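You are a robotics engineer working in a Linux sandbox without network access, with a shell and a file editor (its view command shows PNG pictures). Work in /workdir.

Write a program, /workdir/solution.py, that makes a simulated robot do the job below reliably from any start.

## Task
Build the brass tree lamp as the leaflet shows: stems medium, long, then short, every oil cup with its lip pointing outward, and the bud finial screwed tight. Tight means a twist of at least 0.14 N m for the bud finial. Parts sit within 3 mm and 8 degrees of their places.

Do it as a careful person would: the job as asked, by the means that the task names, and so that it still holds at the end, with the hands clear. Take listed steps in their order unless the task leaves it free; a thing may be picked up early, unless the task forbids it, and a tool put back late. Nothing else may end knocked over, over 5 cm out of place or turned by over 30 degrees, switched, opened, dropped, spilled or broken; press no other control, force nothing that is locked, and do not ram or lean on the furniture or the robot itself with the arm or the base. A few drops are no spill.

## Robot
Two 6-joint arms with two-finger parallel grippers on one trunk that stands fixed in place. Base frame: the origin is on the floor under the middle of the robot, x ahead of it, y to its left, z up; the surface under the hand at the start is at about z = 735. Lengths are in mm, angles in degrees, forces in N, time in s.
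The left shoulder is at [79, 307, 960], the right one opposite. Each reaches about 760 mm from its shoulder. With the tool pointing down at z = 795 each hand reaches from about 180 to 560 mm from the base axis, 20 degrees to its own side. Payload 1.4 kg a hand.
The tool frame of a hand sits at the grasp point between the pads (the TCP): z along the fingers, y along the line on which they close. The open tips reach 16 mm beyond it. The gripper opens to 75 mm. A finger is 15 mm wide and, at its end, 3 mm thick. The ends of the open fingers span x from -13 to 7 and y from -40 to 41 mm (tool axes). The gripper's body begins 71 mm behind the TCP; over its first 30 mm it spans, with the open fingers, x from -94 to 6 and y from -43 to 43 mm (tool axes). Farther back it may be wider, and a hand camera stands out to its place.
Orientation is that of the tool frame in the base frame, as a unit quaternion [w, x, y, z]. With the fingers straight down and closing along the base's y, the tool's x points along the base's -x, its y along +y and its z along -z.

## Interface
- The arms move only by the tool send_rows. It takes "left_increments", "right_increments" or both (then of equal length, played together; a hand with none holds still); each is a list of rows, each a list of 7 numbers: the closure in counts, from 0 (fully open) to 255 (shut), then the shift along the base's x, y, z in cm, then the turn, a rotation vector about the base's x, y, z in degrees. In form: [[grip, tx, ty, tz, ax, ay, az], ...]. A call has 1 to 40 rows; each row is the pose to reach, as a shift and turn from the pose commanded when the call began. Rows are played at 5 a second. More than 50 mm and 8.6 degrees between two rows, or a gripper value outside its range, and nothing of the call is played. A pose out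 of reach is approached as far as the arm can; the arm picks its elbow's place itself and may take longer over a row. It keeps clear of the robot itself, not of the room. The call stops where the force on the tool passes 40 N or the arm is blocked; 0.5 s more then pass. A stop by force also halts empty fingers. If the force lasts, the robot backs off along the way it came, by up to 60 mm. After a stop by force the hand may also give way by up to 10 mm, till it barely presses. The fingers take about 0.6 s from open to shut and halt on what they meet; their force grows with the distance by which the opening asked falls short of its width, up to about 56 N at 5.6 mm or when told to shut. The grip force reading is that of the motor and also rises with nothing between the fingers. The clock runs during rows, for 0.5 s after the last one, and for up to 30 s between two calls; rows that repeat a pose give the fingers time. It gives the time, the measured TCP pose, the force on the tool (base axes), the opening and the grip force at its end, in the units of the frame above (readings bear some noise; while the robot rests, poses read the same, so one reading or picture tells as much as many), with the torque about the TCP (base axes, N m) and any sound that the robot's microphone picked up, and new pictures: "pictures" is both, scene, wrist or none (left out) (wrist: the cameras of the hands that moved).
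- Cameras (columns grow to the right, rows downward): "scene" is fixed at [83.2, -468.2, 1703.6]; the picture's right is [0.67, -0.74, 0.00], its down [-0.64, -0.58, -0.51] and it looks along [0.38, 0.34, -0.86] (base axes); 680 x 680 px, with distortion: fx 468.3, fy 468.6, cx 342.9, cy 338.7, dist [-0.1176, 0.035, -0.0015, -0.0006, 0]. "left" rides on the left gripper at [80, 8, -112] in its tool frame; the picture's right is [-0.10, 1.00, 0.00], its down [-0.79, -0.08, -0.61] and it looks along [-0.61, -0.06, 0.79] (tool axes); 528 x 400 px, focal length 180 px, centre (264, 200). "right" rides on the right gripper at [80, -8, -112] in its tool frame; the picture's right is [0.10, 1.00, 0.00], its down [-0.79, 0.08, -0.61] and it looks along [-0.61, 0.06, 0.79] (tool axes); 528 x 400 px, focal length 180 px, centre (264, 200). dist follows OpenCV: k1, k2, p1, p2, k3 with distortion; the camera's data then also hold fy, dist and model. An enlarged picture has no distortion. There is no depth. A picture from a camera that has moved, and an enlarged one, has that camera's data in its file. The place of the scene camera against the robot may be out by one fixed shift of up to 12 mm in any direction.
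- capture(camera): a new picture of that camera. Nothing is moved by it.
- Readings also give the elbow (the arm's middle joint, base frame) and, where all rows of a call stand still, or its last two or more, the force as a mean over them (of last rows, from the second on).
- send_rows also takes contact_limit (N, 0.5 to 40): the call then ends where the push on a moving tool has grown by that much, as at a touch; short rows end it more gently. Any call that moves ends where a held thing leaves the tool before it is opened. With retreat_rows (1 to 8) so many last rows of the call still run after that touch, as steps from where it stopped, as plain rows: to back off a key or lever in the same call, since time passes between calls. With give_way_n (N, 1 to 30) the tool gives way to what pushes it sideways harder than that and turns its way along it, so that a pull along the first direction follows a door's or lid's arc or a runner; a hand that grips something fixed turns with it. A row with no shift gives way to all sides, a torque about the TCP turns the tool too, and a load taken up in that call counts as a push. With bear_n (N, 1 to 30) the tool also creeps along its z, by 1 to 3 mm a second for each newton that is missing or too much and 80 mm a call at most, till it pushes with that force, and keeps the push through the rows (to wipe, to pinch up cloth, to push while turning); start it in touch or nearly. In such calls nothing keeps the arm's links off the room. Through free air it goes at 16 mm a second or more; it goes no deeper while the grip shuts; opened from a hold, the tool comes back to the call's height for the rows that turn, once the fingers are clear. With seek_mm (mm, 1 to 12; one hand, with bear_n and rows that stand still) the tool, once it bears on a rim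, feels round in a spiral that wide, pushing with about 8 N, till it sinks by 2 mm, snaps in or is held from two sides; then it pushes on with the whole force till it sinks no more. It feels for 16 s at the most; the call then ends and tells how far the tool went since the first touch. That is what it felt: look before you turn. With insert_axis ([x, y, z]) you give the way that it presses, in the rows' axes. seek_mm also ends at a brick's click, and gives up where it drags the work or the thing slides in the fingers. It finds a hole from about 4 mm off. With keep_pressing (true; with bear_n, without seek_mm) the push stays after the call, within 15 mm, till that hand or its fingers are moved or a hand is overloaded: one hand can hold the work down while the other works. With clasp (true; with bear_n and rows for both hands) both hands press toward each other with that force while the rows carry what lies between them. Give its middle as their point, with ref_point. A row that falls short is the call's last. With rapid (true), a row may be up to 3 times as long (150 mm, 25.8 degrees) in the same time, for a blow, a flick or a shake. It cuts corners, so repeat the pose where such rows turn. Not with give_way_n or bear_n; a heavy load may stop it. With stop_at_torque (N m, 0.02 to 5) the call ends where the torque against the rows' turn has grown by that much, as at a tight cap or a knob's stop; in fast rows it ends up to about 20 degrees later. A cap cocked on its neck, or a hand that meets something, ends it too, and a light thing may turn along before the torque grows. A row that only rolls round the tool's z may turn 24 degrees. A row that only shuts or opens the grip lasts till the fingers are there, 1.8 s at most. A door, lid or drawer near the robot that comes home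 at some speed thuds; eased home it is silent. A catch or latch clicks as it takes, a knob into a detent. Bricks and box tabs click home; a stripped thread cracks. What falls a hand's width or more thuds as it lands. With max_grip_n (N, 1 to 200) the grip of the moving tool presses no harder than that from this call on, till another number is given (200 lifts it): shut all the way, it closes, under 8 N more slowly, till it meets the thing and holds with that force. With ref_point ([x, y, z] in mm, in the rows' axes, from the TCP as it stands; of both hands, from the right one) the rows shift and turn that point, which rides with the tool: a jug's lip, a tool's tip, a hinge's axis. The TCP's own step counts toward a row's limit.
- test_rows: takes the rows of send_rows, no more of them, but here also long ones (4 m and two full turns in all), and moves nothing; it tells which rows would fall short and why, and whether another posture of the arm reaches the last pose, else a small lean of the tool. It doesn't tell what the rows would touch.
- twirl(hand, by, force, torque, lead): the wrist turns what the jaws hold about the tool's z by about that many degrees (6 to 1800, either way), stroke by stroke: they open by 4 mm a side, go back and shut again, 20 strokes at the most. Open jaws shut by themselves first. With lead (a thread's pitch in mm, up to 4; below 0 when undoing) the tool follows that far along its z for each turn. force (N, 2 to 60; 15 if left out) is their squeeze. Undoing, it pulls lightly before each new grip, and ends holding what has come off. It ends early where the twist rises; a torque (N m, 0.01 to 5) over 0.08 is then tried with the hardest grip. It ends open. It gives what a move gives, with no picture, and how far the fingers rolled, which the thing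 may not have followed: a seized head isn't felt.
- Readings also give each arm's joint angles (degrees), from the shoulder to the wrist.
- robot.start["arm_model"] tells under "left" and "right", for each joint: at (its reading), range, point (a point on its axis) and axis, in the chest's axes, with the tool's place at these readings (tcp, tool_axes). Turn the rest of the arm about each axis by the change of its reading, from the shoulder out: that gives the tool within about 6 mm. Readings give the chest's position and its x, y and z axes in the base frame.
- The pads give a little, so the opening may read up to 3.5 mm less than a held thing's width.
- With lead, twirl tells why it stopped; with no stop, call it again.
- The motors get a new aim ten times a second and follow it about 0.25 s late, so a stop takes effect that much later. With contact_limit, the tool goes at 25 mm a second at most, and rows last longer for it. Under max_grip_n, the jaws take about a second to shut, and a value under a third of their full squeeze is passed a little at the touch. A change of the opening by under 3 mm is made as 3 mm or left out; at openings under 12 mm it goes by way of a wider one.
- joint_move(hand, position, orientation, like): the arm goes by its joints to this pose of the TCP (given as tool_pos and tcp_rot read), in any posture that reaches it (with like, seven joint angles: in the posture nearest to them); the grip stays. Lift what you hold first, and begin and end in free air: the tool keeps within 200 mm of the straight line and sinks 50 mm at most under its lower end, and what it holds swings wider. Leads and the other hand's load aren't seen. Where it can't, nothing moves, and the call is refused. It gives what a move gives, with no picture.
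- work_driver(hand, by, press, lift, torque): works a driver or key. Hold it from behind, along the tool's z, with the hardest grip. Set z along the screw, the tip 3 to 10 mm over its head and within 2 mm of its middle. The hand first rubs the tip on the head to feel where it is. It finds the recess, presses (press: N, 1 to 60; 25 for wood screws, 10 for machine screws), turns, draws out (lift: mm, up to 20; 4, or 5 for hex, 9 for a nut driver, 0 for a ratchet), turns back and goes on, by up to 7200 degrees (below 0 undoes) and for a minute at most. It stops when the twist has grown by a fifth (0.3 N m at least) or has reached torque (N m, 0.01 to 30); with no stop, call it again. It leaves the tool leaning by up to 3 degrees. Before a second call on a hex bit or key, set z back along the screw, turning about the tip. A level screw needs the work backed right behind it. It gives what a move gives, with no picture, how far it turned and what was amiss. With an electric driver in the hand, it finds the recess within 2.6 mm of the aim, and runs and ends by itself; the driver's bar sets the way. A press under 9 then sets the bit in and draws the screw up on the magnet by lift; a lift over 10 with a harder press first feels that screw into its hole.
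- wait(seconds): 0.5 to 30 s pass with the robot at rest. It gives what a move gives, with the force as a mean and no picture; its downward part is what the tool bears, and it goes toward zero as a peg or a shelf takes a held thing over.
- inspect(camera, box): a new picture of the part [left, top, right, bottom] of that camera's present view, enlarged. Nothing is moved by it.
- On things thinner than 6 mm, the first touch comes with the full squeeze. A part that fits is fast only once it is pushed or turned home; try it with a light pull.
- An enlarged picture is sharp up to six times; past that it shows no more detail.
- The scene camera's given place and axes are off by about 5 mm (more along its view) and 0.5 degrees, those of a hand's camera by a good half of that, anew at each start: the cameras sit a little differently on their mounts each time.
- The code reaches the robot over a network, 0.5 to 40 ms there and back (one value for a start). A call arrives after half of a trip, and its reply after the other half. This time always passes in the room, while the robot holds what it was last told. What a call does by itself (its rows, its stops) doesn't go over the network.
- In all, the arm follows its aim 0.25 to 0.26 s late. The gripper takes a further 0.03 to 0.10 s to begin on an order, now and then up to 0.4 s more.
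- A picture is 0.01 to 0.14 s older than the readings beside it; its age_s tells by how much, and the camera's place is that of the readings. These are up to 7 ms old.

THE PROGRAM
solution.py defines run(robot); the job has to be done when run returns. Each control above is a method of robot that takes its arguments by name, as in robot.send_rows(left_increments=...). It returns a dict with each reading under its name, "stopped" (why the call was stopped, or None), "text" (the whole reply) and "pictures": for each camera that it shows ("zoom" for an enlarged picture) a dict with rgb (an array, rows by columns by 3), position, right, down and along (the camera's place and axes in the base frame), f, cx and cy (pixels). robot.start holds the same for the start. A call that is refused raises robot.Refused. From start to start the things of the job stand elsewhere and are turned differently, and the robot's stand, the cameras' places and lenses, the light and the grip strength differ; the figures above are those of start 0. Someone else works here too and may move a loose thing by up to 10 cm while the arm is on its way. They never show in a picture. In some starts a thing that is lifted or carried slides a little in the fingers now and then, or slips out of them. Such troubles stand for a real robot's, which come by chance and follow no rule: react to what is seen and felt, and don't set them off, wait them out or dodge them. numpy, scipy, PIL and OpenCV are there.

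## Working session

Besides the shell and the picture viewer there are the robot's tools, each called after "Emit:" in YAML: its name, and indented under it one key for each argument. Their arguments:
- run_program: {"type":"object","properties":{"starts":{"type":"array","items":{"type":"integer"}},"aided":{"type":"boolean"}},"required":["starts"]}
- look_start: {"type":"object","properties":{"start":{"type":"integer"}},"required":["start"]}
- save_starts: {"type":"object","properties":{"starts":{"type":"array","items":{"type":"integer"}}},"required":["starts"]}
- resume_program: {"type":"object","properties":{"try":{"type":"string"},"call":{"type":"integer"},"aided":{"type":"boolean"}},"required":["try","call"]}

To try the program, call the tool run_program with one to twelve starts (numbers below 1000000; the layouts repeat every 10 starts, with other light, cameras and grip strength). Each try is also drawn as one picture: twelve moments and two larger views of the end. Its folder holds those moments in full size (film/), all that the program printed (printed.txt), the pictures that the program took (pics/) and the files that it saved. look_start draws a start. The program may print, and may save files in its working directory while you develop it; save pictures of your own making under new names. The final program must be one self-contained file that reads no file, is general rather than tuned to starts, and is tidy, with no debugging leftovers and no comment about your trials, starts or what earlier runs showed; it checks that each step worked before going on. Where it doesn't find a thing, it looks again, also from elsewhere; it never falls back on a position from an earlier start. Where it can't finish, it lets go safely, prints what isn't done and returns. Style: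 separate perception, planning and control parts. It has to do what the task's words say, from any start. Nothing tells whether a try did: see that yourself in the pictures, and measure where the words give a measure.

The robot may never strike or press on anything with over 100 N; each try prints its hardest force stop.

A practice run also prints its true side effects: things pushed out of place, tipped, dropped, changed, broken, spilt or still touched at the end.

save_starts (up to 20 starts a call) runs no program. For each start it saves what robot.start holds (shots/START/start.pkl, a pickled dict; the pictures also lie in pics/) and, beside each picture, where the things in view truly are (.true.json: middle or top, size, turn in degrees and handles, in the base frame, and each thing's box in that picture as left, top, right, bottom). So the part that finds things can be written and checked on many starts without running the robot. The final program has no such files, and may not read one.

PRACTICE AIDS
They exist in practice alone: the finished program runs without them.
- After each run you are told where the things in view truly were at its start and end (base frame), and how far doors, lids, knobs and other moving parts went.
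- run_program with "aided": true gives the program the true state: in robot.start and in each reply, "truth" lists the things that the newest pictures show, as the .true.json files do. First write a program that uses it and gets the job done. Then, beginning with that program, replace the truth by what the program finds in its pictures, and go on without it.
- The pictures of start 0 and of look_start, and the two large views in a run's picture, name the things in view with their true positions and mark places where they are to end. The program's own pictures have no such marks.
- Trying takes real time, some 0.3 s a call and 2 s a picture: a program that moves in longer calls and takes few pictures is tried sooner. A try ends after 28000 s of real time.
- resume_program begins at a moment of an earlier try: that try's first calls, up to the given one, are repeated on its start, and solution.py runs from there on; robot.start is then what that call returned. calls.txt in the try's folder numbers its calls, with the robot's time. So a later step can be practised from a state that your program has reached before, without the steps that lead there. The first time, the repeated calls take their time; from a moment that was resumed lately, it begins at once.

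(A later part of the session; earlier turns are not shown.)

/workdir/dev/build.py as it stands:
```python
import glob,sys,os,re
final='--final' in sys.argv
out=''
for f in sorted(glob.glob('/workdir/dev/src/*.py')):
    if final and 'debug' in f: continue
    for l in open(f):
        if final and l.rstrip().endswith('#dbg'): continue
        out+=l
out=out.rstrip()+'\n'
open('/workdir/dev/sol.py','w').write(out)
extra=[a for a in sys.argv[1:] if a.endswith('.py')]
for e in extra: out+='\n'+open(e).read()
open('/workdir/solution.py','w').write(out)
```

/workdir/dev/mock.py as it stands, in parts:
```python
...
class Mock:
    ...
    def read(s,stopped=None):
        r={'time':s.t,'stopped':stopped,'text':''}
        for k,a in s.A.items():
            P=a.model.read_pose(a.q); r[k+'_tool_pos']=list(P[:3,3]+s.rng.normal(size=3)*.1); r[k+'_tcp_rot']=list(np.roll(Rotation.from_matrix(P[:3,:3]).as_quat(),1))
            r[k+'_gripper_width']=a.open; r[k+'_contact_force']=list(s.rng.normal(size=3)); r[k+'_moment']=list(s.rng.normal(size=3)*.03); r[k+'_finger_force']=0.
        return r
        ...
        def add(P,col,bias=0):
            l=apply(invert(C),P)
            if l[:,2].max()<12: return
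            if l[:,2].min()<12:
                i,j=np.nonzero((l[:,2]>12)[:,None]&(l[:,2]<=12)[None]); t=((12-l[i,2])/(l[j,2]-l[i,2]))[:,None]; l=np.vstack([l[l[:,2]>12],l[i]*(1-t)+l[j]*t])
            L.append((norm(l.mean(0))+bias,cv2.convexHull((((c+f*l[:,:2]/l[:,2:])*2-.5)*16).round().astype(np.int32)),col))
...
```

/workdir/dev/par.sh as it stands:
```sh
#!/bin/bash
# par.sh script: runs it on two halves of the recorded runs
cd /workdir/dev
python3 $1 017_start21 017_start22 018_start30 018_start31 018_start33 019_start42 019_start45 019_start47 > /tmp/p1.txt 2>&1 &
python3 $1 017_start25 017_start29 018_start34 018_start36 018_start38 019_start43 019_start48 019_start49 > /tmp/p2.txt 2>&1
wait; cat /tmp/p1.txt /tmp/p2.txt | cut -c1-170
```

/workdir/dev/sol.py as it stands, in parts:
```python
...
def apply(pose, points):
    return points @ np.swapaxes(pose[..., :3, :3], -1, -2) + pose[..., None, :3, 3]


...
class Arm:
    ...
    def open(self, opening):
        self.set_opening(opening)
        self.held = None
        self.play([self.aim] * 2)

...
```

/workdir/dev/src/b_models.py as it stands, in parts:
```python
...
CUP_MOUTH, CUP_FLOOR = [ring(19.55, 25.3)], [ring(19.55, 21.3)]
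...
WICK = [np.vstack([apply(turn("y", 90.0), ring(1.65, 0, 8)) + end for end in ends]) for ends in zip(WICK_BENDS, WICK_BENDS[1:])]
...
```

```bash
cd /workdir && sed -n 25,60p dev/mock.py; time dev/par.sh ev8.py | tail -40
```

```text
            r[k+'_gripper_width']=a.open; r[k+'_contact_force']=list(s.rng.normal(size=3)); r[k+'_moment']=list(s.rng.normal(size=3)*.03); r[k+'_finger_force']=0.
        return r
    def shot(s,side,b=(0,0,528,400)):
        a=s.A[side]; k=528/(b[2]-b[0]); f=179.8*k; c=(np.array([264,200])-b[:2])*k; C=a.model.camera(a.q); im=np.empty((800,1056,3),np.uint8); im[:]=(120,150,190); L=[]
        def add(P,col,bias=0):
            l=apply(invert(C),P)
            if l[:,2].max()<12: return
            if l[:,2].min()<12:
                i,j=np.nonzero((l[:,2]>12)[:,None]&(l[:,2]<=12)[None]); t=((12-l[i,2])/(l[j,2]-l[i,2]))[:,None]; l=np.vstack([l[l[:,2]>12],l[i]*(1-t)+l[j]*t])
            L.append((norm(l.mean(0))+bias,cv2.convexHull((((c+f*l[:,:2]/l[:,2:])*2-.5)*16).round().astype(np.int32)),col))
        for bd in s.sc.boards: add(apply(bd.pose,bd.pieces[0]),(70,110,75),1e4)
        for bd in [s.sc.foot]+s.parts:
            n0=len(L)
            for p in bd.pieces: add(apply(bd.pose,p),(120,100,30) if bd.kind is CUP else (200,160,50))
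            if bd.kind is CUP and len(L)>n0 and (C[:3,3]-bd.pose[:3,3])@bd.pose[:3,2]>24:
                d=min(x[0] for x in L[n0:]); n1=len(L)
                for p in CUP_TOP: add(apply(bd.pose,p),(215,170,60))
                L[n1:]=[(d-.01,)+x[1:] for x in L[n1:]]
        for o in s.A.values():
            T=o.model.tool(o.q)
            for F in finger_poses(o.open):
                for p in FINGER_PIECES: add(apply(T@F,p),(45,45,45),-100*(o is a))
            for p in HAND_PIECES: add(apply(T,p),(45,45,45))
        for _,h,col in sorted(L,key=lambda x:-x[0]): cv2.fillConvexPoly(im,h,col,shift=4)
        R=a.model.read_pose(a.q)@a.mount
        return dict(rgb=cv2.GaussianBlur(cv2.resize(im,(528,400),interpolation=cv2.INTER_AREA),(0,0),.6),f=f,cx=c[0],cy=c[1],position=list(R[:3,3]),right=list(R[:3,0]),down=list(R[:3,1]),along=list(R[:3,2]))
    def capture(s,camera): return {'text':'','pictures':{camera:s.shot(camera)}}
    def inspect(s,camera,box):
        assert 0<=box[0]<box[2]<=528 and 0<=box[1]<box[3]<=400,box
        return {'text':'','pictures':{'zoom':s.shot(camera,np.array(box))}}
    def wait(s,seconds): s.t+=seconds; return s.read()
    def settle(s,b):
        P=b.pose
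        if b.kind.reversible and P[2,2]<-.7: P=P@shift(b.kind.middle)@turn('y',180)@shift(-b.kind.middle)
        foot=s.sc.foot.pose[:3,3]; up=aligned(P,UP)
        if norm(P[:2,3]-foot[:2])<4 and tilt_of(P)<10:
21 bud finial t90 d9 true 0.86 other ('bud finial', 't130 0.85')
21 four-armed cro t0 d207 true 0.00 other ('long stem', 't88 0.60')
22 brass oil cup t0 d12 true 0.93 other ('oil cup', 't63 0.82')
22 short lamp ste t90 d4 true 0.83 other ('bud finial', 't71 0.74')
22 bud finial t90 d6 true 0.77 other ('bud finial', 't136 0.71')
30 brass oil cup t55 d6 true 0.73 other ('medium stem', 't0 0.63')
31 bud finial t90 d8 true 0.86 other ('bud finial', 't130 0.84')
31 short lamp ste t90 d6 true 0.78 other ('bud finial', 't125 0.71')
33 four-armed cro t0 d214 true 0.00 other ('bud finial', 't90 0.55')
42 brass oil cup t0 d17 true 0.93 other ('oil cup', 't64 0.82')
42 three-armed cr t0 d20 true 0.84 other ('short stem', 't0 0.74')
42 short lamp ste t90 d4 true 0.87 other ('bud finial', 't107 0.79')
42 bud finial t90 d6 true 0.78 other ('bud finial', 't136 0.71')
42 bud finial t90 d185 true 0.00 other ('long stem', 't84 0.49')
45 brass oil cup t56 d3 true 0.55 other ('medium stem', 't0 0.68')
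47 brass oil cup t0 d12 true 0.93 other ('oil cup', 't53 0.82')
47 brass oil cup t0 d13 true 0.95 other ('oil cup', 't71 0.85')
47 medium lamp st t75 d1 true 0.79 other ('medium stem', 't0 0.72')
47 bud finial t127 d11 true 0.81 other ('bud finial', 't128 0.87')
107 true mean 0.88 min 0.00 margin mean 0.19 [-0.6  -0.55 -0.49 -0.13 -0.05  0.01  0.02  0.06  0.07  0.07  0.07  0.08]
25 brass oil cup t56 d4 true 0.55 other ('medium stem', 't0 0.67')
25 brass oil cup t0 d11 true 0.93 other ('oil cup', 't65 0.81')
29 brass oil cup t0 d3 true 0.96 other ('oil cup', 't178 0.84')
29 brass oil cup t56 d4 true 0.54 other ('medium stem', 't0 0.64')
29 brass oil cup t0 d14 true 0.89 other ('oil cup', 't69 0.78')
29 short lamp ste t0 d5 true 0.93 other ('bud finial', 't0 0.82')
34 brass oil cup t0 d14 true 0.94 other ('oil cup', 't58 0.82')
34 brass oil cup t43 d4 true 0.77 other ('oil cup', 't0 0.68')
34 brass oil cup t56 d7 true 0.51 other ('oil cup', 't0 0.65')
34 brass oil cup t0 d14 true 0.91 other ('oil cup', 't65 0.81')
34 bud finial t90 d3 true 0.83 other ('bud finial', 't114 0.74')
36 brass oil cup t0 d4 true 0.97 other ('oil cup', 't178 0.86')
36 brass oil cup t0 d10 true 0.91 other ('oil cup', 't180 0.83')
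36 bud finial t90 d6 true 0.81 other ('bud finial', 't112 0.70')
38 brass oil cup t0 d8 true 0.97 other ('oil cup', 't179 0.86')
48 brass oil cup t0 d5 true 0.98 other ('oil cup', 't179 0.88')
49 brass oil cup t56 d3 true 0.55 other ('medium stem', 't0 0.64')
49 brass oil cup t0 d13 true 0.92 other ('oil cup', 't70 0.80')
49 three-armed cr t0 d42 true 0.00 other ('short stem', 't0 0.80')
105 true mean 0.90 min 0.00 margin mean 0.20 [-0.8  -0.13 -0.12 -0.1  -0.09  0.08  0.09  0.09  0.1   0.11  0.11  0.11]
real	8m31.575s
user	16m14.561s
sys	0m0.793s
```

```bash
cd /workdir && python3 - <<'EOF'
s=open('dev/mock.py').read()
s=s.replace("""                L[n1:]=[(d-.01,)+x[1:] for x in L[n1:]]
""","""                for p in CUP_MOUTH: add(apply(bd.pose,p),(110,85,25))
                for p in WICK: add(apply(bd.pose,p),(235,230,220))
                L[n1:]=[(d-.01-1e-4*i,)+x[1:] for i,x in enumerate(L[n1:])]
""")
open('dev/mock.py','w').write(s)
EOF
(time python3 dev/mock.py 3 > /tmp/m3.txt 2>&1 &) ; time python3 dev/mock.py 9 > /tmp/m9.txt 2>&1; sleep 20; tail -n 22 /tmp/m3.txt /tmp/m9.txt | cut -c1-170
```

```text
==> /tmp/m3.txt <==
   MOCK grip bud finial [-0.72 -0.75  0.7 ]
   MOCK on rod bud finial off [-1.3   0.28 -0.96] tilt 0.2 yaw 157
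   MOCK grip bud finial [-1.09 -0.75  0.28]
   MOCK on rod bud finial off [-1.16  0.15 -0.96] tilt 0.2 yaw -8
   MOCK grip bud finial [-1.64 -0.5  -0.05]
   MOCK on rod bud finial off [-0.8   0.06 -0.96] tilt 0.2 yaw -173
   MOCK grip bud finial [-1.94 -0.44 -0.52]
   MOCK on rod bud finial off [-0.75  0.09 -0.96] tilt 0.2 yaw 22
   MOCK grip bud finial [-1.86  0.   -0.98]
   MOCK on rod bud finial off [-1.07  0.8  -0.96] tilt 0.2 yaw -143
   MOCK grip bud finial [-1.88  0.49 -0.97]
   MOCK on rod bud finial off [-1.04  1.25 -0.96] tilt 0.2 yaw 52
   MOCK grip bud finial [-2.06  0.53 -0.88]
   MOCK on rod bud finial off [-0.82  1.09 -0.96] tilt 0.2 yaw -113
   MOCK grip bud finial [-2.04  0.9  -0.89]
   MOCK on rod bud finial off [-0.84  1.47 -0.96] tilt 0.2 yaw 82
   MOCK grip bud finial [-1.75  1.01 -1.04]
   MOCK on rod bud finial off [-1.2   1.9  -0.96] tilt 0.2 yaw -83
   MOCK grip bud finial [-2.24  0.93 -1.49]
   MOCK on rod bud finial off [ 0.62 -0.39 -0.3 ] tilt 0.0 yaw -101
The lamp is built and the finial is tight.
mock time 1003.1000000000703 cpu 171.878862792

==> /tmp/m9.txt <==
   MOCK COLLISION 0.1 right [ 470.65 -255.07  981.89] z [ 0.5  -0.26 -0.83] [('short stem', 3)]
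   MOCK COLLISION -0.4 right [ 473.19 -252.04  981.66] z [ 0.36 -0.43 -0.83] [('short stem', 3)]
   MOCK COLLISION 0.2 right [ 475.42 -250.68  981.49] z [ 0.24 -0.51 -0.83] [('short stem', 3)]
   MOCK COLLISION -0.5 right [ 476.63 -250.24  981.4 ] z [ 0.17 -0.53 -0.83] [('short stem', 3)]
   MOCK COLLISION 0.0 right [ 477.24 -250.1   981.36] z [ 0.14 -0.54 -0.83] [('short stem', 3)]
   MOCK on rod bud finial off [ 1.87 -0.32 -0.96] tilt 0.1 yaw -165
   MOCK grip bud finial [-5.74  1.47 -2.42]
   MOCK COLLISION -0.0 right [ 478.71 -270.09  982.33] z [ 0.05  0.56 -0.83] [('short stem', 2)]
   MOCK COLLISION 0.1 right [ 474.87 -269.    982.34] z [ 0.26  0.5  -0.83] [('short stem', 2)]
   MOCK COLLISION 0.1 right [ 473.72 -268.31  982.32] z [ 0.32  0.46 -0.83] [('short stem', 2)]
   MOCK COLLISION 0.3 right [ 470.29 -264.19  982.26] z [ 0.51  0.23 -0.83] [('short stem', 2)]
   MOCK COLLISION 0.2 right [ 470.4  -255.04  981.89] z [ 0.5  -0.26 -0.83] [('short stem', 3)]
   MOCK COLLISION -0.1 right [ 472.8  -251.91  981.66] z [ 0.36 -0.43 -0.83] [('short stem', 3)]
   MOCK COLLISION -0.2 right [ 474.96 -250.47  981.49] z [ 0.24 -0.51 -0.83] [('short stem', 3)]
   MOCK COLLISION -0.2 right [ 476.15 -249.98  981.4 ] z [ 0.17 -0.53 -0.83] [('short stem', 3)]
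   MOCK COLLISION 0.2 right [ 476.75 -249.81  981.36] z [ 0.14 -0.54 -0.83] [('short stem', 3)]
   MOCK on rod bud finial off [ 1.26  0.42 -0.96] tilt 0.1 yaw 30
   MOCK grip bud finial [-5.84  1.03 -2.24]
   MOCK COLLISION 0.3 right [ 478.39 -270.27  982.44] z [ 0.04  0.56 -0.83] [('short stem', 2)]
   MOCK on rod bud finial off [ 1.14 -0.05 -0.3 ] tilt 0.0 yaw 12
The lamp is built and the finial is tight.
mock time 951.0000000000625 cpu 169.851569175
real	2m57.414s
user	2m48.692s
sys	0m1.335s

real	2m58.020s
user	2m50.692s
sys	0m1.347s
```

```bash
cd /workdir && grep -n "finial" /tmp/mock9/log.txt | head -20 | cut -c1-200; grep -n "stroke" /tmp/mock9/log.txt | grep -v CKPT | head -4 | cut -c1-200;  grep "MOCK grip bud\|on rod bud" /tmp/m9.txt | head -8; grep -c SETBACK /tmp/mock9/log.txt /tmp/mock3/log.txt; ls /tmp/mock9/dbg | tail -3
```

```text
39:[61 71s c72]   found bud finial [ 667.44 -332.22  756.82] tilt 92 yaw 124 match 0.88
63:[95 107s c76] behind bud finial 1.6700316057624685 3.932375800196538
64:[95 107s c77] MOVE bud finial(667,-332 t92) r c24 a=135 wp=43 az=12 -> (355,-87 t92)
66:[98 111s c77] look bud finial 0.97 [ 0.28 -1.2   0.45  3.65 -0.95 -6.1 ]
67:[100 113s c78] look bud finial 0.97 [ 0.16 -0.72 -0.    3.05  0.65 -3.5 ]
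68:[103 116s c78] gripped bud finial width 27.3 of 27.0 [ 0.08  0.06 -0.14 -0.4  -0.41 -0.86]
69:[105 118s c78] in hand bud finial 0.76 [ 0.13 -0.07  0.13  1.54  0.03  0.98] width 27.3
71:[111 132s c79] in hand bud finial 0.76 [ 0.06  0.13  0.06 -0.    0.01 -0.02] width 27.3
73:[118 138s c79] look bud finial 0.97 [ 0.03 -0.03  0.28  0.09 -0.1  -0.88]
326:[591 633s c156] ==== CKPT fitting the bud finial
327:[591 633s c156] MOVE bud finial(376,-72 t92) r c9 a=90 wp=2 az=36 -> goal
329:[595 641s c157] look bud finial 0.97 [-0.04  0.05 -0.03  0.07 -1.63  0.23]
330:[597 642s c157] look bud finial 0.97 [-0.02  0.03 -0.02  0.21  0.09 -0.52]
331:[600 646s c157] gripped bud finial width 27.3 of 27.0 [-0.01  0.06  0.15 -0.32  0.21 -0.12]
332:[602 648s c157] in hand bud finial 0.91 [ 0.   -0.29 -0.06  0.04 -0.04  0.1 ] width 27.3
333:[604 653s c158] in hand bud finial 0.91 [ 0.   -0.01  0.   -0.02  0.    0.03] width 27.3
342:[623 674s c159] CHECK bud finial 0.96 0.91 [-0.3  -0.31 -0.2   1.66 -1.21 -5.32] base [ 0.02 -0.03  0.14 -0.07 -0.86 -1.14]
343:[623 674s c159] ==== CKPT tightening the finial
344:[626 680s c160] finial seen 0.95 0.82 [-0.39 -1.11 -6.7 ] gap 1.5
340:[617 668s c159] first stroke -60.0 60.0
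346:[631 686s c160] stroke 0 -81.0 None [-0.01  0.12  0.07 -0.22  0.36 -0.69] [-0.01 -0.08 -0.01] felt [ 0.68 -0.11] left 7.7 w 27.3
348:[636 699s c160] stroke 81.0 -81.0 None [ 0.01 -0.1  -0.07  0.38 -0.3  -0.21] [-0.01  0.01 -0.01] felt [ 0.26 -0.17] left 7.4 w 27.3
350:[641 712s c161] stroke 81.0 -81.0 None [-0.11  0.26  0.06 -0.5  -0.16 -1.01] [-0.01  0.06 -0.01] felt [-0.18 -0.18] left 6.9 w 27.3
   MOCK grip bud finial [1.23 0.21 3.57]
   MOCK grip bud finial [-0.17  0.03  0.85]
   MOCK on rod bud finial off [ 0.09  0.33 -0.3 ] tilt 0.2 yaw -36
   MOCK grip bud finial [-0.95  0.01  2.14]
   MOCK on rod bud finial off [-0.51 -1.13 -0.3 ] tilt 0.1 yaw -117
   MOCK grip bud finial [-0.92 -1.01  2.29]
   MOCK on rod bud finial off [-0.13 -0.88 -0.3 ] tilt 0.1 yaw 81
   MOCK grip bud finial [-1.07 -0.94  2.55]
/tmp/mock9/log.txt:0
/tmp/mock3/log.txt:0
269_620_seated.jpg
270_623_sight.jpg
271_626_sight.jpg
```

```bash
cd /workdir && python3 dev/build.py && rm -f /tmp/wk_*.pkl && df -h /workdir /tmp | cat
```

```text
Filesystem      Size  Used Avail Use% Mounted on
/dev/vda        252G  5.4G   76G   7% /
/dev/vda        252G  5.4G   76G   7% /
```

Emit:
run_program:
  starts: [53,55,59,50,51,56]
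  aided: true

```text
start 53: the program ran to its end; ended at 314 s after 234 calls; force stops 0; side effects: gl low is still touched; picture: runs/020_start53/film.png
truly, at the start (base frame, mm): medium lamp stem middle [622.0, -316.0, 757.0], turned 39.0 degrees; four-armed crown middle [520.0, 90.0, 759.0], turned -90.0 degrees; brass oil cup middle [370.0, 315.0, 760.0], turned -172.0 degrees; brass oil cup middle [455.0, 308.0, 760.0], turned 136.0 degrees; brass oil cup middle [561.0, 310.0, 760.0], turned 110.0 degrees; brass oil cup middle [389.0, 61.0, 760.0], turned 163.0 degrees; long lamp stem middle [592.0, -483.0, 777.0], turned 171.0 degrees; three-armed crown middle [461.0, -531.0, 759.0], turned -69.0 degrees; brass oil cup middle [349.0, 203.0, 747.0], turned -76.0 degrees; brass oil cup middle [469.0, 209.0, 760.0], turned 148.0 degrees; brass oil cup middle [563.0, 222.0, 760.0], turned -30.0 degrees; short lamp stem middle [573.0, -540.0, 761.0], turned -90.0 degrees; bud finial middle [573.0, -220.0, 773.0], turned -90.0 degrees; lamp foot middle [478.0, -310.0, 863.0], turned -90.0 degrees; green school t-shirt middle [423.0, 511.0, 769.0], its own corners (two of the hem, then the upper outer ends) [[436.0, 478.0, 745.0], [440.0, 504.0, 740.0], [508.0, 569.0, 740.0], [321.0, 484.0, 740.0]], the middle of its top edge [405.0, 555.0, 741.0], 22% lying open; washing basket middle [420.0, 505.0, 780.0], turned 0.0 degrees
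truly, at the end (base frame, mm): medium lamp stem middle [321.0, -416.0, 1077.0], turned 48.0 degrees; four-armed crown middle [520.0, 90.0, 759.0], turned -90.0 degrees; brass oil cup middle [370.0, 315.0, 760.0], turned -172.0 degrees; brass oil cup middle [455.0, 308.0, 760.0], turned 136.0 degrees; brass oil cup middle [561.0, 310.0, 760.0], turned 110.0 degrees; brass oil cup middle [389.0, 61.0, 760.0], turned 163.0 degrees; long lamp stem middle [592.0, -483.0, 777.0], turned 171.0 degrees; three-armed crown middle [461.0, -531.0, 759.0], turned -69.0 degrees; brass oil cup middle [349.0, 203.0, 747.0], turned -76.0 degrees; brass oil cup middle [469.0, 209.0, 760.0], turned 148.0 degrees; brass oil cup middle [563.0, 222.0, 760.0], turned -30.0 degrees; short lamp stem middle [573.0, -540.0, 761.0], turned -90.0 degrees; bud finial middle [573.0, -220.0, 773.0], turned -90.0 degrees; green school t-shirt middle [423.0, 511.0, 769.0], its own corners (two of the hem, then the upper outer ends) [[436.0, 478.0, 745.0], [440.0, 504.0, 740.0], [508.0, 569.0, 740.0], [321.0, 484.0, 740.0]], the middle of its top edge [405.0, 555.0, 741.0], 22% lying open; washing basket middle [420.0, 505.0, 780.0], turned 0.0 degrees; lamp foot middle [469.0, -296.0, 863.0], turned -93.0 degrees
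Setback in fitting the medium stem: the medium stem did not stay in its place
Setback in fitting the medium stem: the medium stem does not line up
Setback in fitting the medium stem: no way to set the medium stem down
Setback in fitting the medium stem: no way to set the medium stem down
Setback in fitting the medium stem: no way to set the medium stem down
Setback in fitting the medium stem: no way to set the medium stem down
Setback in fitting the medium stem: no way to set the medium stem down
Setback in fitting the medium stem: no way to set the medium stem down
Setback in fitting the medium stem: no way to set the medium stem down
Setback in fitting the medium stem: no way to set the medium stem down
Setback in fitting the medium stem: no way to set the medium stem down
Setback in fitting the medium stem: no way to set the medium stem down
Setback in fitting the medium stem: no way to set the medium stem down
Setback in taking the hands away: no way to set the medium stem down
Setback in taking the hands away: no way to set the medium stem down
Not done: fitting the medium stem; fitting the four-armed crown; setting a cup on the four-armed crown; fitting the long stem; fitting the three-armed crown; setting a cup on the three-armed crown; fitting the short stem; fitting the bud finial; tightening the finial

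start 55: the program ran to its end; ended at 1203 s after 837 calls; force stops 0; side effects: none; picture: runs/020_start55/film.png
truly, at the start (base frame, mm): medium lamp stem middle [624.0, -253.0, 757.0], turned 11.0 degrees; four-armed crown middle [520.0, 190.0, 759.0], turned -90.0 degrees; brass oil cup middle [416.0, 410.0, 760.0], turned 60.0 degrees; brass oil cup middle [487.0, 416.0, 760.0], turned 100.0 degrees; brass oil cup middle [561.0, 410.0, 760.0], turned 110.0 degrees; brass oil cup middle [385.0, 154.0, 760.0], turned 43.0 degrees; long lamp stem middle [343.0, -342.0, 750.0], turned -89.0 degrees; three-armed crown middle [482.0, -438.0, 759.0], turned 121.0 degrees; brass oil cup middle [352.0, 319.0, 747.0], turned -95.0 degrees; brass oil cup middle [459.0, 307.0, 760.0], turned 160.0 degrees; brass oil cup middle [563.0, 322.0, 760.0], turned -30.0 degrees; short lamp stem middle [640.0, -457.0, 751.0], turned -78.0 degrees; bud finial middle [586.0, -154.0, 760.0], turned 170.0 degrees; lamp parts board middle [488.0, 280.0, 741.0], turned -90.0 degrees; lamp foot middle [478.0, -210.0, 863.0], turned -90.0 degrees; lamp work board middle [488.0, -280.0, 747.0], turned -90.0 degrees
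truly, at the end (base frame, mm): medium lamp stem middle [478.0, -211.0, 809.0], turned -22.0 degrees; four-armed crown middle [478.0, -211.0, 843.0], turned 179.0 degrees; brass oil cup middle [538.0, -210.0, 932.0], turned 0.0 degrees; brass oil cup middle [416.0, -271.0, 848.0], turned -135.0 degrees; brass oil cup middle [446.0, -157.0, 932.0], turned 120.0 degrees; brass oil cup middle [539.0, -150.0, 848.0], turned 45.0 degrees; long lamp stem middle [478.0, -211.0, 885.0], turned -100.0 degrees; three-armed crown middle [471.0, -223.0, 927.0], turned 150.0 degrees; brass oil cup middle [446.0, -264.0, 932.0], turned -120.0 degrees; brass oil cup middle [416.0, -149.0, 848.0], turned 135.0 degrees; brass oil cup middle [538.0, -272.0, 848.0], turned -46.0 degrees; short lamp stem middle [477.0, -211.0, 953.0], turned 38.0 degrees; bud finial middle [478.0, -211.0, 993.0], turned -51.0 degrees; lamp parts board middle [488.0, 280.0, 741.0], turned -90.0 degrees; green school t-shirt middle [423.0, 611.0, 769.0], its own corners (two of the hem, then the upper outer ends) [[436.0, 578.0, 745.0], [440.0, 604.0, 740.0], [508.0, 669.0, 740.0], [321.0, 584.0, 740.0]], the middle of its top edge [405.0, 655.0, 741.0], 22% lying open; washing basket middle [420.0, 605.0, 780.0], turned 0.0 degrees
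Setback in setting a cup on the four-armed crown: the oil cup is not under the hand
Setback in setting a cup on the three-armed crown: the oil cup is not where it was
The lamp is built and the finial is tight.

start 59: the program ran to its end; ended at 1435 s after 935 calls; force stops 0; side effects: none; picture: runs/020_start59/film.png
truly, at the start (base frame, mm): medium lamp stem middle [592.0, -255.0, 769.0], turned 125.0 degrees; four-armed crown middle [520.0, 140.0, 759.0], turned -90.0 degrees; brass oil cup middle [416.0, 360.0, 760.0], turned 60.0 degrees; brass oil cup middle [487.0, 366.0, 760.0], turned 100.0 degrees; brass oil cup middle [561.0, 360.0, 760.0], turned 110.0 degrees; brass oil cup middle [391.0, 161.0, 760.0], turned -54.0 degrees; long lamp stem middle [563.0, -398.0, 777.0], turned -7.0 degrees; three-armed crown middle [413.0, -466.0, 759.0], turned 105.0 degrees; brass oil cup middle [351.0, 256.0, 747.0], turned -110.0 degrees; brass oil cup middle [486.0, 275.0, 760.0], turned -110.0 degrees; brass oil cup middle [563.0, 272.0, 760.0], turned -30.0 degrees; short lamp stem middle [594.0, -514.0, 761.0], turned -29.0 degrees; bud finial middle [655.0, -313.0, 748.0], turned 156.0 degrees; lamp foot middle [478.0, -260.0, 863.0], turned -90.0 degrees; lamp work board middle [488.0, -330.0, 747.0], turned -90.0 degrees; lamp parts board middle [488.0, 230.0, 741.0], turned -90.0 degrees
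truly, at the end (base frame, mm): medium lamp stem middle [479.0, -258.0, 809.0], turned 174.0 degrees; four-armed crown middle [479.0, -258.0, 843.0], turned -176.0 degrees; brass oil cup middle [541.0, -257.0, 932.0], turned 2.0 degrees; brass oil cup middle [414.0, -202.0, 848.0], turned 138.0 degrees; brass oil cup middle [449.0, -313.0, 932.0], turned -119.0 degrees; brass oil cup middle [543.0, -316.0, 848.0], turned -43.0 degrees; long lamp stem middle [478.0, -259.0, 885.0], turned 10.0 degrees; three-armed crown middle [471.0, -271.0, 927.0], turned 151.0 degrees; brass oil cup middle [351.0, 256.0, 747.0], turned -110.0 degrees; brass oil cup middle [535.0, -194.0, 848.0], turned 50.0 degrees; brass oil cup middle [422.0, -323.0, 848.0], turned -131.0 degrees; short lamp stem middle [594.0, -514.0, 761.0], turned -29.0 degrees; green school t-shirt middle [423.0, 561.0, 769.0], its own corners (two of the hem, then the upper outer ends) [[436.0, 528.0, 745.0], [440.0, 554.0, 740.0], [508.0, 619.0, 740.0], [321.0, 534.0, 740.0]], the middle of its top edge [405.0, 605.0, 741.0], 22% lying open; washing basket middle [420.0, 555.0, 780.0], turned 0.0 degrees; lamp work board middle [488.0, -330.0, 747.0], turned -90.0 degrees; lamp foot middle [479.0, -259.0, 863.0], turned -91.0 degrees
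Setback in setting a cup on the three-armed crown: the oil cup is not where it was
Setback in setting a cup on the three-armed crown: the oil cup is not where it was
Setback in setting a cup on the three-armed crown: the oil cup is not where it was
Setback in setting a cup on the three-armed crown: the oil cup is not where it was
Setback in setting a cup on the three-armed crown: the oil cup is not where it was
Setback in setting a cup on the three-armed crown: the oil cup is not where it was
Setback in setting a cup on the three-armed crown: the oil cup is not where it was
Setback in setting a cup on the three-armed crown: the oil cup is not where it was
Setback in setting a cup on the three-armed crown: the oil cup is not under the hand
Setback in setting a cup on the three-armed crown: the oil cup is not where it was
Setback in setting a cup on the three-armed crown: the oil cup is not where it was
Setback in setting a cup on the three-armed crown: the oil cup is not where it was
Setback in setting a cup on the three-armed crown: the oil cup is not where it was
Setback in setting a cup on the three-armed crown: the oil cup is not where it was
Setback in setting a cup on the three-armed crown: the oil cup is not where it was
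Setback in setting a cup on the three-armed crown: the oil cup is not where it was
Setback in setting a cup on the three-armed crown: the oil cup is not where it was
Setback in setting a cup on the three-armed crown: the oil cup is not where it was
Setback in setting a cup on the three-armed crown: the oil cup is not where it was
Setback in setting a cup on the three-armed crown: the oil cup is not where it was
Setback in setting a cup on the three-armed crown: the oil cup is not where it was
Setback in setting a cup on the three-armed crown: the oil cup is not where it was
Not done: setting a cup on the three-armed crown; fitting the short stem; fitting the bud finial; tightening the finial

start 50: the program ran to its end; ended at 1329 s after 927 calls; force stops 0; side effects: none; picture: runs/020_start50/film.png
truly, at the start (base frame, mm): medium lamp stem middle [669.0, -376.0, 757.0], turned -153.0 degrees; four-armed crown middle [520.0, 140.0, 759.0], turned -90.0 degrees; brass oil cup middle [391.0, 344.0, 760.0], turned 2.0 degrees; brass oil cup middle [487.0, 366.0, 760.0], turned 100.0 degrees; brass oil cup middle [561.0, 360.0, 760.0], turned 110.0 degrees; brass oil cup middle [390.0, 212.0, 760.0], turned 175.0 degrees; long lamp stem middle [637.0, -515.0, 750.0], turned 88.0 degrees; three-armed crown middle [428.0, -476.0, 759.0], turned -12.0 degrees; brass oil cup middle [360.0, 303.0, 751.0], turned 46.0 degrees; brass oil cup middle [486.0, 275.0, 760.0], turned -110.0 degrees; brass oil cup middle [563.0, 272.0, 760.0], turned -30.0 degrees; short lamp stem middle [551.0, -473.0, 761.0], turned -163.0 degrees; bud finial middle [672.0, -294.0, 748.0], turned -57.0 degrees; green school t-shirt middle [423.0, 561.0, 769.0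], its own corners (two of the hem, then the upper outer ends) [[436.0, 528.0, 745.0], [440.0, 554.0, 740.0], [508.0, 619.0, 740.0], [321.0, 534.0, 740.0]], the middle of its top edge [405.0, 605.0, 741.0], 22% lying open; washing basket middle [420.0, 555.0, 780.0], turned 0.0 degrees; lamp foot middle [478.0, -260.0, 863.0], turned -90.0 degrees
truly, at the end (base frame, mm): medium lamp stem middle [473.0, -262.0, 809.0], turned -154.0 degrees; four-armed crown middle [473.0, -262.0, 843.0], turned 176.0 degrees; brass oil cup middle [535.0, -272.0, 932.0], turned -8.0 degrees; brass oil cup middle [409.0, -317.0, 848.0], turned -139.0 degrees; brass oil cup middle [451.0, -206.0, 932.0], turned 111.0 degrees; brass oil cup middle [537.0, -206.0, 848.0], turned 40.0 degrees; long lamp stem middle [474.0, -263.0, 885.0], turned -112.0 degrees; three-armed crown middle [468.0, -249.0, 927.0], turned 22.0 degrees; brass oil cup middle [436.0, -312.0, 932.0], turned -128.0 degrees; brass oil cup middle [416.0, -198.0, 848.0], turned 131.0 degrees; brass oil cup middle [529.0, -326.0, 848.0], turned -49.0 degrees; short lamp stem middle [473.0, -263.0, 953.0], turned -153.0 degrees; bud finial middle [474.0, -262.0, 993.0], turned -54.0 degrees; green school t-shirt middle [423.0, 561.0, 769.0], its own corners (two of the hem, then the upper outer ends) [[436.0, 528.0, 745.0], [440.0, 554.0, 740.0], [508.0, 619.0, 740.0], [321.0, 534.0, 740.0]], the middle of its top edge [405.0, 605.0, 741.0], 22% lying open; washing basket middle [420.0, 555.0, 780.0], turned 0.0 degrees; lamp parts board middle [488.0, 230.0, 741.0], turned -90.0 degrees
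Setback in setting a cup on the four-armed crown: the oil cup is not under the hand
Setback in setting a cup on the three-armed crown: the fingers did not close on the oil cup
The lamp is built and the finial is tight.

start 51: the program ran to its end; ended at 1124 s after 772 calls; force stops 0; side effects: none; picture: runs/020_start51/film.png
truly, at the start (base frame, mm): medium lamp stem middle [626.0, -260.0, 757.0], turned 176.0 degrees; four-armed crown middle [499.0, 242.0, 759.0], turned -90.0 degrees; brass oil cup middle [396.0, 462.0, 760.0], turned 60.0 degrees; brass oil cup middle [467.0, 468.0, 760.0], turned 100.0 degrees; brass oil cup middle [541.0, 463.0, 760.0], turned 110.0 degrees; brass oil cup middle [378.0, 207.0, 760.0], turned 30.0 degrees; long lamp stem middle [516.0, -315.0, 777.0], turned 2.0 degrees; three-armed crown middle [405.0, -378.0, 759.0], turned -77.0 degrees; brass oil cup middle [381.0, 315.0, 760.0], turned 158.0 degrees; brass oil cup middle [378.0, 381.0, 760.0], turned 0.0 degrees; brass oil cup middle [542.0, 374.0, 760.0], turned -30.0 degrees; short lamp stem middle [558.0, -461.0, 751.0], turned -176.0 degrees; bud finial middle [588.0, -143.0, 760.0], turned -126.0 degrees; lamp foot middle [478.0, -160.0, 863.0], turned -90.0 degrees; lamp work board middle [488.0, -230.0, 747.0], turned -90.0 degrees; washing basket middle [420.0, 655.0, 780.0], turned 0.0 degrees
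truly, at the end (base frame, mm): medium lamp stem middle [477.0, -160.0, 809.0], turned 139.0 degrees; four-armed crown middle [477.0, -160.0, 843.0], turned -178.0 degrees; brass oil cup middle [539.0, -159.0, 932.0], turned 1.0 degrees; brass oil cup middle [445.0, -107.0, 932.0], turned 121.0 degrees; brass oil cup middle [447.0, -215.0, 932.0], turned -119.0 degrees; brass oil cup middle [535.0, -98.0, 848.0], turned 47.0 degrees; long lamp stem middle [477.0, -160.0, 885.0], turned -47.0 degrees; three-armed crown middle [470.0, -149.0, 927.0], turned 31.0 degrees; brass oil cup middle [420.0, -223.0, 848.0], turned -133.0 degrees; brass oil cup middle [539.0, -218.0, 848.0], turned -45.0 degrees; brass oil cup middle [415.0, -103.0, 848.0], turned 136.0 degrees; short lamp stem middle [478.0, -160.0, 953.0], turned 111.0 degrees; bud finial middle [478.0, -160.0, 993.0], turned 175.0 degrees; lamp parts board middle [467.0, 332.0, 741.0], turned -90.0 degrees; leaflet middle [662.0, 307.0, 882.0], turned -90.0 degrees; lamp work board middle [488.0, -230.0, 747.0], turned -90.0 degrees
Setback in fitting the medium stem: the medium stem is not under the hand
Setback in fitting the four-armed crown: the bud finial slipped out of the fingers
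The lamp is built and the finial is tight.

start 56: the program ran to its end; ended at 1254 s after 867 calls; force stops 0; side effects: none; picture: runs/020_start56/film.png
truly, at the start (base frame, mm): medium lamp stem middle [646.0, -322.0, 757.0], turned -5.0 degrees; four-armed crown middle [520.0, 140.0, 759.0], turned -90.0 degrees; brass oil cup middle [406.0, 339.0, 760.0], turned 150.0 degrees; brass oil cup middle [487.0, 366.0, 760.0], turned 100.0 degrees; brass oil cup middle [561.0, 360.0, 760.0], turned 110.0 degrees; brass oil cup middle [393.0, 112.0, 760.0], turned -15.0 degrees; long lamp stem middle [573.0, -425.0, 777.0], turned -90.0 degrees; three-armed crown middle [448.0, -499.0, 759.0], turned -128.0 degrees; brass oil cup middle [400.0, 224.0, 760.0], turned 45.0 degrees; brass oil cup middle [486.0, 275.0, 760.0], turned -110.0 degrees; brass oil cup middle [563.0, 272.0, 760.0], turned -30.0 degrees; short lamp stem middle [573.0, -490.0, 761.0], turned -90.0 degrees; bud finial middle [669.0, -210.0, 748.0], turned -31.0 degrees; green school t-shirt middle [423.0, 561.0, 769.0], its own corners (two of the hem, then the upper outer ends) [[436.0, 528.0, 745.0], [440.0, 554.0, 740.0], [508.0, 619.0, 740.0], [321.0, 534.0, 740.0]], the middle of its top edge [405.0, 605.0, 741.0], 22% lying open; washing basket middle [420.0, 555.0, 780.0], turned 0.0 degrees; lamp foot middle [478.0, -260.0, 863.0], turned -90.0 degrees
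truly, at the end (base frame, mm): medium lamp stem middle [478.0, -259.0, 809.0], turned -22.0 degrees; four-armed crown middle [479.0, -260.0, 843.0], turned -178.0 degrees; brass oil cup middle [417.0, -202.0, 848.0], turned 136.0 degrees; brass oil cup middle [540.0, -261.0, 932.0], turned -1.0 degrees; brass oil cup middle [445.0, -313.0, 932.0], turned -121.0 degrees; brass oil cup middle [537.0, -198.0, 848.0], turned 46.0 degrees; long lamp stem middle [478.0, -260.0, 885.0], turned -60.0 degrees; three-armed crown middle [492.0, -260.0, 927.0], turned -92.0 degrees; brass oil cup middle [449.0, -205.0, 932.0], turned 118.0 degrees; brass oil cup middle [420.0, -323.0, 848.0], turned -134.0 degrees; brass oil cup middle [541.0, -319.0, 848.0], turned -45.0 degrees; short lamp stem middle [478.0, -260.0, 953.0], turned -68.0 degrees; bud finial middle [479.0, -260.0, 993.0], turned -84.0 degrees; green school t-shirt middle [423.0, 561.0, 769.0], its own corners (two of the hem, then the upper outer ends) [[436.0, 528.0, 745.0], [440.0, 554.0, 740.0], [508.0, 619.0, 740.0], [321.0, 534.0, 740.0]], the middle of its top edge [405.0, 605.0, 741.0], 22% lying open; washing basket middle [420.0, 555.0, 780.0], turned 0.0 degrees; lamp foot middle [479.0, -260.0, 863.0], turned -90.0 degrees
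Setback in fitting the four-armed crown: the bud finial needs another grasp
Setback in setting a cup on the four-armed crown: the oil cup is not where it was
Setback in fitting the bud finial: no way to take the bud finial
Setback in fitting the bud finial: the bud finial is not where it was
Setback in fitting the bud finial: the bud finial is not under the hand
The lamp is built and the finial is tight.
```

```bash
cd /workdir && cut -c1-190 runs/020_start53/log.txt | grep -v "^ *File\|^    " | head -120
```

```text
[0 0s c1] ==== CKPT finding the parts
[2 2s c1]   fit find_mount [0.88] [ 0.14 -0.04  0.1   1.04 -0.05 -4.6 ]
[4 5s c1]   fit find_mount [0.49] [-0.03 -0.06  0.03  0.59  0.23 -0.4 ]
[6 7s c1]   fit find_mount [0.49] [-0.04 -0.07  0.04  1.06  0.51 -1.08]
[8 14s c1]   fit find_mount [0.87] [-0.1  -0.02 -0.02 -3.81  1.51  9.18]
[10 17s c1]   fit measure_board [0.93] [-2.23  4.18  0.04  2.08  1.    1.55]
[12 20s c2]   fit learn_posture [0.92] [-0.62  4.72 -0.94 37.96  5.44  3.25]
[14 23s c2]   fit learn_posture [0.89] [-0.37  0.51  1.53  3.39 -3.2  -0.72]
[17 32s c4]   fit learn_posture [0.9] [  0.73  -1.4    2.2  -12.14 -10.97  -2.28]
[19 36s c5]   fit learn_posture [0.92] [-0.04 -0.7   1.84 -6.94 -7.98  0.53]
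[21 38s c5]   fit learn_posture [0.9] [-0.14 -0.65  1.67 -2.3  -7.96 -1.98]
[23 42s c6]   fit learn_posture [0.87] [-0.27 -0.33  1.59  3.1   0.68 -4.74]
[25 45s c6]   fit find_foot [0.94]
[26 45s c6]   fit find_foot [0.94]
[28 47s c6]   fit measure_board [0.91 0.83] [-0.44  0.08  0.1  -2.52 -2.74 -1.7 ]
[30 50s c6]   fit learn_posture [0.79 0.91 0.73] [ 0.52  1.91  1.16 18.03 -5.38 -1.68]
[32 53s c7]   fit learn_posture [0.75 0.86 0.13] [-0.7   0.66  1.69  2.82  0.86 -2.15]
[34 56s c7]   fit learn_posture [0.81 0.86 0.76] [  0.48  -1.54   2.28 -17.34  -8.22  -1.49]
[36 61s c8]   fit learn_posture [0.83 0.88 0.74] [ 0.16 -0.29  2.17 -6.57 -9.48 -0.31]
[39 66s c8]   fit learn_posture [0.79 0.86 0.83] [ 0.43 -0.93 -0.34 -2.74  2.02 -7.1 ]
[41 70s c8]   fit learn_posture [0.   0.89 0.  ] [-0.14  0.3   1.41  1.49 -2.79  3.  ]
[43 73s c8]   fit learn_posture [0.85 0.95 0.78] [ 0.2   0.23 -0.25 -0.64  0.14  1.23]
[46 75s c8]   fit learn_posture [0.82 0.89 0.28] [ 0.52 -0.12  0.2  -2.39 -5.11  1.08]
[49 77s c9]   fit learn_posture [0.87 0.86 0.68] [-0.16  0.15  0.24  2.59 -2.    1.09]
[52 79s c9]   fit learn_posture [0.9  0.93 0.92] [-0.26 -0.27  0.    0.73 -0.21 -2.8 ]
[55 82s c9]   fit learn_posture [0.91 0.79 0.93] [-0.11  0.32 -0.1   2.35  2.06  2.96]
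[58 84s c9]   fit learn_posture [0.82 0.   0.95] [ 0.23  0.12  0.01 -4.    1.67  0.31]
[61 87s c9]   fit learn_posture [0.91 0.   0.94] [ 0.21  0.23  0.38 -2.75 -0.52 -2.43]
[64 88s c9]   fit learn_posture [0.94 0.51 0.92] [-0.06 -0.98  0.33 -1.33 -1.79  3.17]
[65 88s c63]   found oil cup [456.59 193.25 759.92] tilt 0 yaw 150 match 0.97
[65 88s c63]   found oil cup [380.34  45.91 759.77] tilt 0 yaw 164 match 0.93
[65 88s c63]   found oil cup [356.36 301.43 759.7 ] tilt 0 yaw -170 match 0.95
[65 88s c63]   found oil cup [331.52 192.35 748.24] tilt 57 yaw -75 match 0.80
[65 88s c63]   found oil cup [440.08 291.57 759.74] tilt 0 yaw 139 match 0.93
[65 88s c63]   found four-armed crown [505.62  79.2  758.17] tilt 0 yaw 46 match 0.92
[65 88s c63]   found oil cup [541.19 214.03 759.84] tilt 0 yaw -30 match 0.92
[65 88s c63]   found oil cup [543.76 294.72 759.88] tilt 0 yaw 109 match 0.88
[65 88s c63]   found three-armed crown [ 445.92 -538.17  759.15] tilt 1 yaw 22 match 0.95
[65 88s c63]   found long stem [ 589.03 -483.43  776.94] tilt 0 yaw -1 match 0.93
[65 88s c63]   found medium stem [ 614.31 -316.24  756.49] tilt 0 yaw -0 match 0.92
[65 88s c63]   found short stem [ 571.87 -540.49  760.79] tilt 0 yaw 1 match 0.94
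[65 88s c63]   found bud finial [ 562.7  -221.36  772.7 ] tilt 0 yaw 3 match 0.89
[65 88s c63] ==== CKPT fitting the medium stem
[66 120s c63] MOVE medium stem(614,-316 t0) r c41 a=24 wp=24 az=-40 -> (400,-113 t0)
[68 123s c63]   fit learn_posture [0.96 0.   0.07] [-0.42  0.3  -0.22 -2.48  2.36 -1.44]
[69 123s c63] look medium stem 0.90 [-0.04  0.02  0.    3.09  1.07 -0.4 ]
[71 125s c63] look medium stem 0.81 [-0.09  0.03  0.   -1.39 -0.38 -1.63]
[74 130s c63] gripped medium stem width 37.0 of 37.2 [-0.04  0.06  0.05 -0.53 -1.72 -1.04]
[76 132s c63] in hand medium stem 0.83 [ 0.38  1.09 -0.17  0.33 -0.18  0.46] width 37.0
[78 135s c63]   fit learn_posture [0.91 0.89 0.27] [-0.4  -0.46 -0.06 -2.05 -3.23 -2.93]
[81 138s c63] in hand medium stem 0.81 [-0.09 -0.12  0.04  0.07 -0.03  0.02] width 37.0
[85 143s c64] down F [-2.2 -0.9  2.8] M [ 0.02  0.   -0.01] lag [ 0.14 -0.35  0.24 -0.5   0.1  -0.5 ]
[89 146s c64] look medium stem 0.92 [-0.12 -0.12  0.   -4.72 -3.8  -1.54]
[89 146s c64] MOVE medium stem(395,-117 t0) l c19 a=32 wp=32 az=-45 -> (388,115 t0)
[92 152s c64]   fit learn_posture [0.92 0.89 0.68] [-0.06 -0.35 -0.34  3.42  5.6  -3.08]
[93 152s c64] look medium stem 0.95 [-0.08 -0.1   0.    1.26 -7.34 -0.68]
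[95 154s c64] look medium stem 0.91 [ 0.11 -0.14  0.   -0.73 -1.1  -1.64]
[98 159s c64] gripped medium stem width 36.2 of 37.2 [ 0.02 -0.01 -0.19  0.29 -0.42  0.98]
[100 161s c64] in hand medium stem 0.87 [-0.04  0.08  0.03 -0.71 -0.26  1.28] width 36.2
[102 164s c64]   fit learn_posture [0.86 0.88 0.78] [ 0.04  0.13  0.43 -1.3  -1.88  1.23]
[105 166s c65] in hand medium stem 0.95 [ 0.63 -1.05 -0.39  0.39 -0.01 -0.37] width 36.2
[109 170s c65] down F [ 0.6 -0.1  0.1] M [-0.01 -0.03 -0.01] lag [ 0.13  0.08  0.02 -0.2   1.   -0.2 ]
[113 174s c65] look medium stem 0.89 [ 0.04 -0.16  0.   -5.91  2.19 -1.45]
[113 174s c65] MOVE medium stem(382,117 t0) r c11 a=57 wp=57 az=55 -> goal
[116 182s c65]   fit learn_posture [0.   0.83 0.  ] [-0.07 -0.33  0.06  0.05 -0.93  1.73]
[117 182s c65] look medium stem 0.85 [ 0.   -0.02 -0.    1.86  9.08 -2.3 ]
[119 185s c65] look medium stem 0.68 [-0.06  0.22 -0.   -0.65 -0.13 -0.14]
[122 190s c65] gripped medium stem width 37.0 of 37.2 [-0.1  -0.12  0.05  0.05 -0.04 -1.22]
[124 192s c66] in hand medium stem 0.68 [ 0.16  0.4  -0.25  1.07 -0.08 -0.6 ] width 37.0
[126 196s c66] in hand medium stem 0.82 [ 0.02  0.01 -0.04 -0.07 -0.14  0.14] width 37.0
[130 202s c66] sight 0.87 0.67 [ 0.17 -1.46  0.33 -1.16  0.17  1.43]
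[130 202s c66] line up [ -0.23   1.14   0.    -1.87   2.79 -10.87] base [ 0.18 -0.   -0.06 -0.9   3.59 -4.14]
[133 204s c66] sight 0.84 0.63 [-0.06  0.57 -0.15 -0.1  -0.06  0.09]
[133 204s c66] line up [ 0.47 -0.14 -0.   -1.23  0.78  3.37] base [ 0.65  0.06  0.09 -1.81  7.35  0.58]
[136 205s c67] sight 0.84 0.64 [ 0.41 -0.4   0.29 -0.24  0.    0.25]
[136 205s c67] line up [ 0.4   0.27  0.   -1.    0.94  2.45] base [ 0.54  0.05 -0.02 -1.5   7.22  0.65]
[139 207s c67] sight 0.82 0.64 [-0.32  0.25 -0.42  0.15 -0.01 -0.1 ]
[139 207s c67] line up [ 0.62  0.06 -0.   -0.89  0.51  3.37] base [ 0.55  0.09  0.02 -1.92  7.65  1.54]
[141 210s c67] inserted 14.1 of 22.2
[141 210s c67] entered F [-2.9  0.2  1.3] M [0.01 0.08 0.05] lag [-0.46 -0.18  0.18 -0.14  0.51 -1.2 ]
[145 212s c67] sight 0.81 0.63 [ 0.97  6.77 -0.59  0.7  -0.35 -1.52]
[145 212s c67] line up [-0.34 -6.92 -0.    1.69  2.67 -2.41] base [ 0.02 -0.09  0.12 -0.82  7.23 -2.19]
[148 213s c68] sight 0.87 0.44 [-0.52  1.13  0.16  1.31  0.13 -2.08]
[148 213s c68] line up [ -0.47  -1.76   0.     3.47 -10.68   9.75] base [-0.03 -0.06 -0.01 -1.28 -2.88  6.27]
[151 215s c68] sight 0.91 0.63 [ 0.33 -0.63 -0.16 -0.65 -0.1   0.84]
[151 215s c68] line up [ 0.67  0.23  0.    0.84 -2.11 -4.53] base [ 0.45  0.09 -0.03 -1.22  1.44 -3.07]
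[154 216s c68] sight 0.91 0.45 [-0.31  0.37 -0.13  0.2   0.03 -0.27]
[154 216s c68] line up [-0.04 -0.27  0.   -0.19  1.09  9.56] base [-0.1  -0.06  0.05 -1.75  1.28  9.46]
[156 220s c68] inserted 17.3 of 19.4
[156 220s c68] entered F [ 0.7 -0.5 -0.5] M [0.01 0.09 0.03] lag [-0.31  1.96 -0.02 -3.61  0.65 -9.1 ]
[161 228s c68] seated F [1.1 0.3 1.7] M [-0.02  0.07 -0.04] lag [ 0.    0.16  0.    0.2  -0.1  -2.4 ]
[166 231s c69] CHECK medium stem 0.13 0.61 [ 1.13  0.41 -0.22 -8.53  2.52  1.43] base [-0.08 -0.11  0.64  1.13  2.82  1.55]
[168 233s c69] CHECK medium stem 0.10 0.41 [0.62 0.8  0.07 1.52 1.39 1.59] base [ 0.51  0.01  0.07 -0.9   3.95 -7.95]
[170 236s c69] CHECK medium stem 0.21 0.29 [ 1.26  2.98 -0.05 -1.84 -3.46  1.39] base [ 0.17 -0.04  0.11 -3.71  8.88 -4.59]
[173 247s c70] CHECK medium stem 0.09 0.44 [ 1.58  0.45 -0.66  3.05 -1.17  0.47] base [-0.53  0.41  0.09 -1.11  5.3   0.37]
[173 247s c70] SETBACK the medium stem did not stay in its place 
[173 247s c70] ==== CKPT fitting the medium stem
[175 252s c70]   fit learn_posture [0.96 0.   0.17] [ 0.14  0.05  0.07  0.38 -0.31  1.31]
[178 255s c70]   fit learn_posture [0.96 0.87 0.08] [-0.28 -0.19 -0.15 -2.48  2.54  1.25]
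[179 255s c71]   found medium stem [ 565.03 -383.65  768.79] tilt 0 yaw 0 match 0.76
[181 262s c73]   fit learn_posture [0.97 0.   0.  ] [ 0.46  0.2  -0.01 -3.95 -1.28  0.17]
[184 267s c73]   fit learn_posture [0.88 0.88 0.16] [ 0.13  0.34 -0.15 -0.43  6.53 -2.64]
[185 267s c74]   found medium stem [ 568.13 -384.23  768.34] tilt 0 yaw 0 match 0.95
[185 267s c74] MOVE medium stem(568,-384 t0) r c30 a=54 wp=54 az=30 -> goal
[187 270s c74]   fit learn_posture [0.81 0.59 0.19] [-0.04 -0.07 -0.26 -0.21  4.93  0.91]
[188 270s c74] look medium stem 0.89 [ 0.11 -0.15  0.   -2.6   1.12 -1.66]
[188 270s c74] STRAY [ 480.2  -129.03  755.  ] area 863 cut 9.7 scale 0.85
[190 271s c74] look medium stem 0.79 [-0.1   0.14 -0.   -1.05  0.48 -0.45]
[193 276s c74] gripped medium stem width 36.2 of 37.2 [ 0.25 -0.14  0.32  1.84 -1.06 -0.74]
[195 278s c74] in hand medium stem 0.85 [-0.07 -0.14  0.09 -0.67 -0.01 -0.54] width 36.2
[197 281s c75] in hand medium stem 0.82 [-0.04  0.65  0.06  0.3   0.07 -0.05] width 36.2
[201 287s c75] sight 0.83 0.61 [-0.58 -0.65 -0.43 -1.33  0.    1.75]
[201 287s c75] line up [ -0.24   0.23  -0.    -5.73   1.46 -10.53] base [-0.11 -0.22 -0.01 -2.83  0.8  -6.1 ]
[204 290s c75] sight 0.83 0.52 [ 0.03  0.01  0.08  0.59  0.06 -0.83]
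[204 290s c75] line up [ 0.37  0.09  0.   -0.7   1.52  4.22] base [-0.03 -0.2  -0.01 -4.1   3.07 -2.74]
[207 291s c76] sight 0.83 0.51 [-0.36  0.05 -0.39 -0.27 -0.07  0.48]
[207 291s c76] line up [ 0.44  0.19  0.   -0.7   1.18  4.14] base [-0.01 -0.26 -0.01 -3.2   3.85 -1.06]
[210 292s c76] sight 0.85 0.59 [ 0.43 -0.19  0.2  -0.55 -0.06  0.61]
[210 292s c76] line up [ 0.14  0.56  0.   -0.68  0.49 -5.53] base [-0.02 -0.18 -0.01 -2.56  2.81 -5.82]
[212 296s c76] inserted 10.5 of 25.7
```

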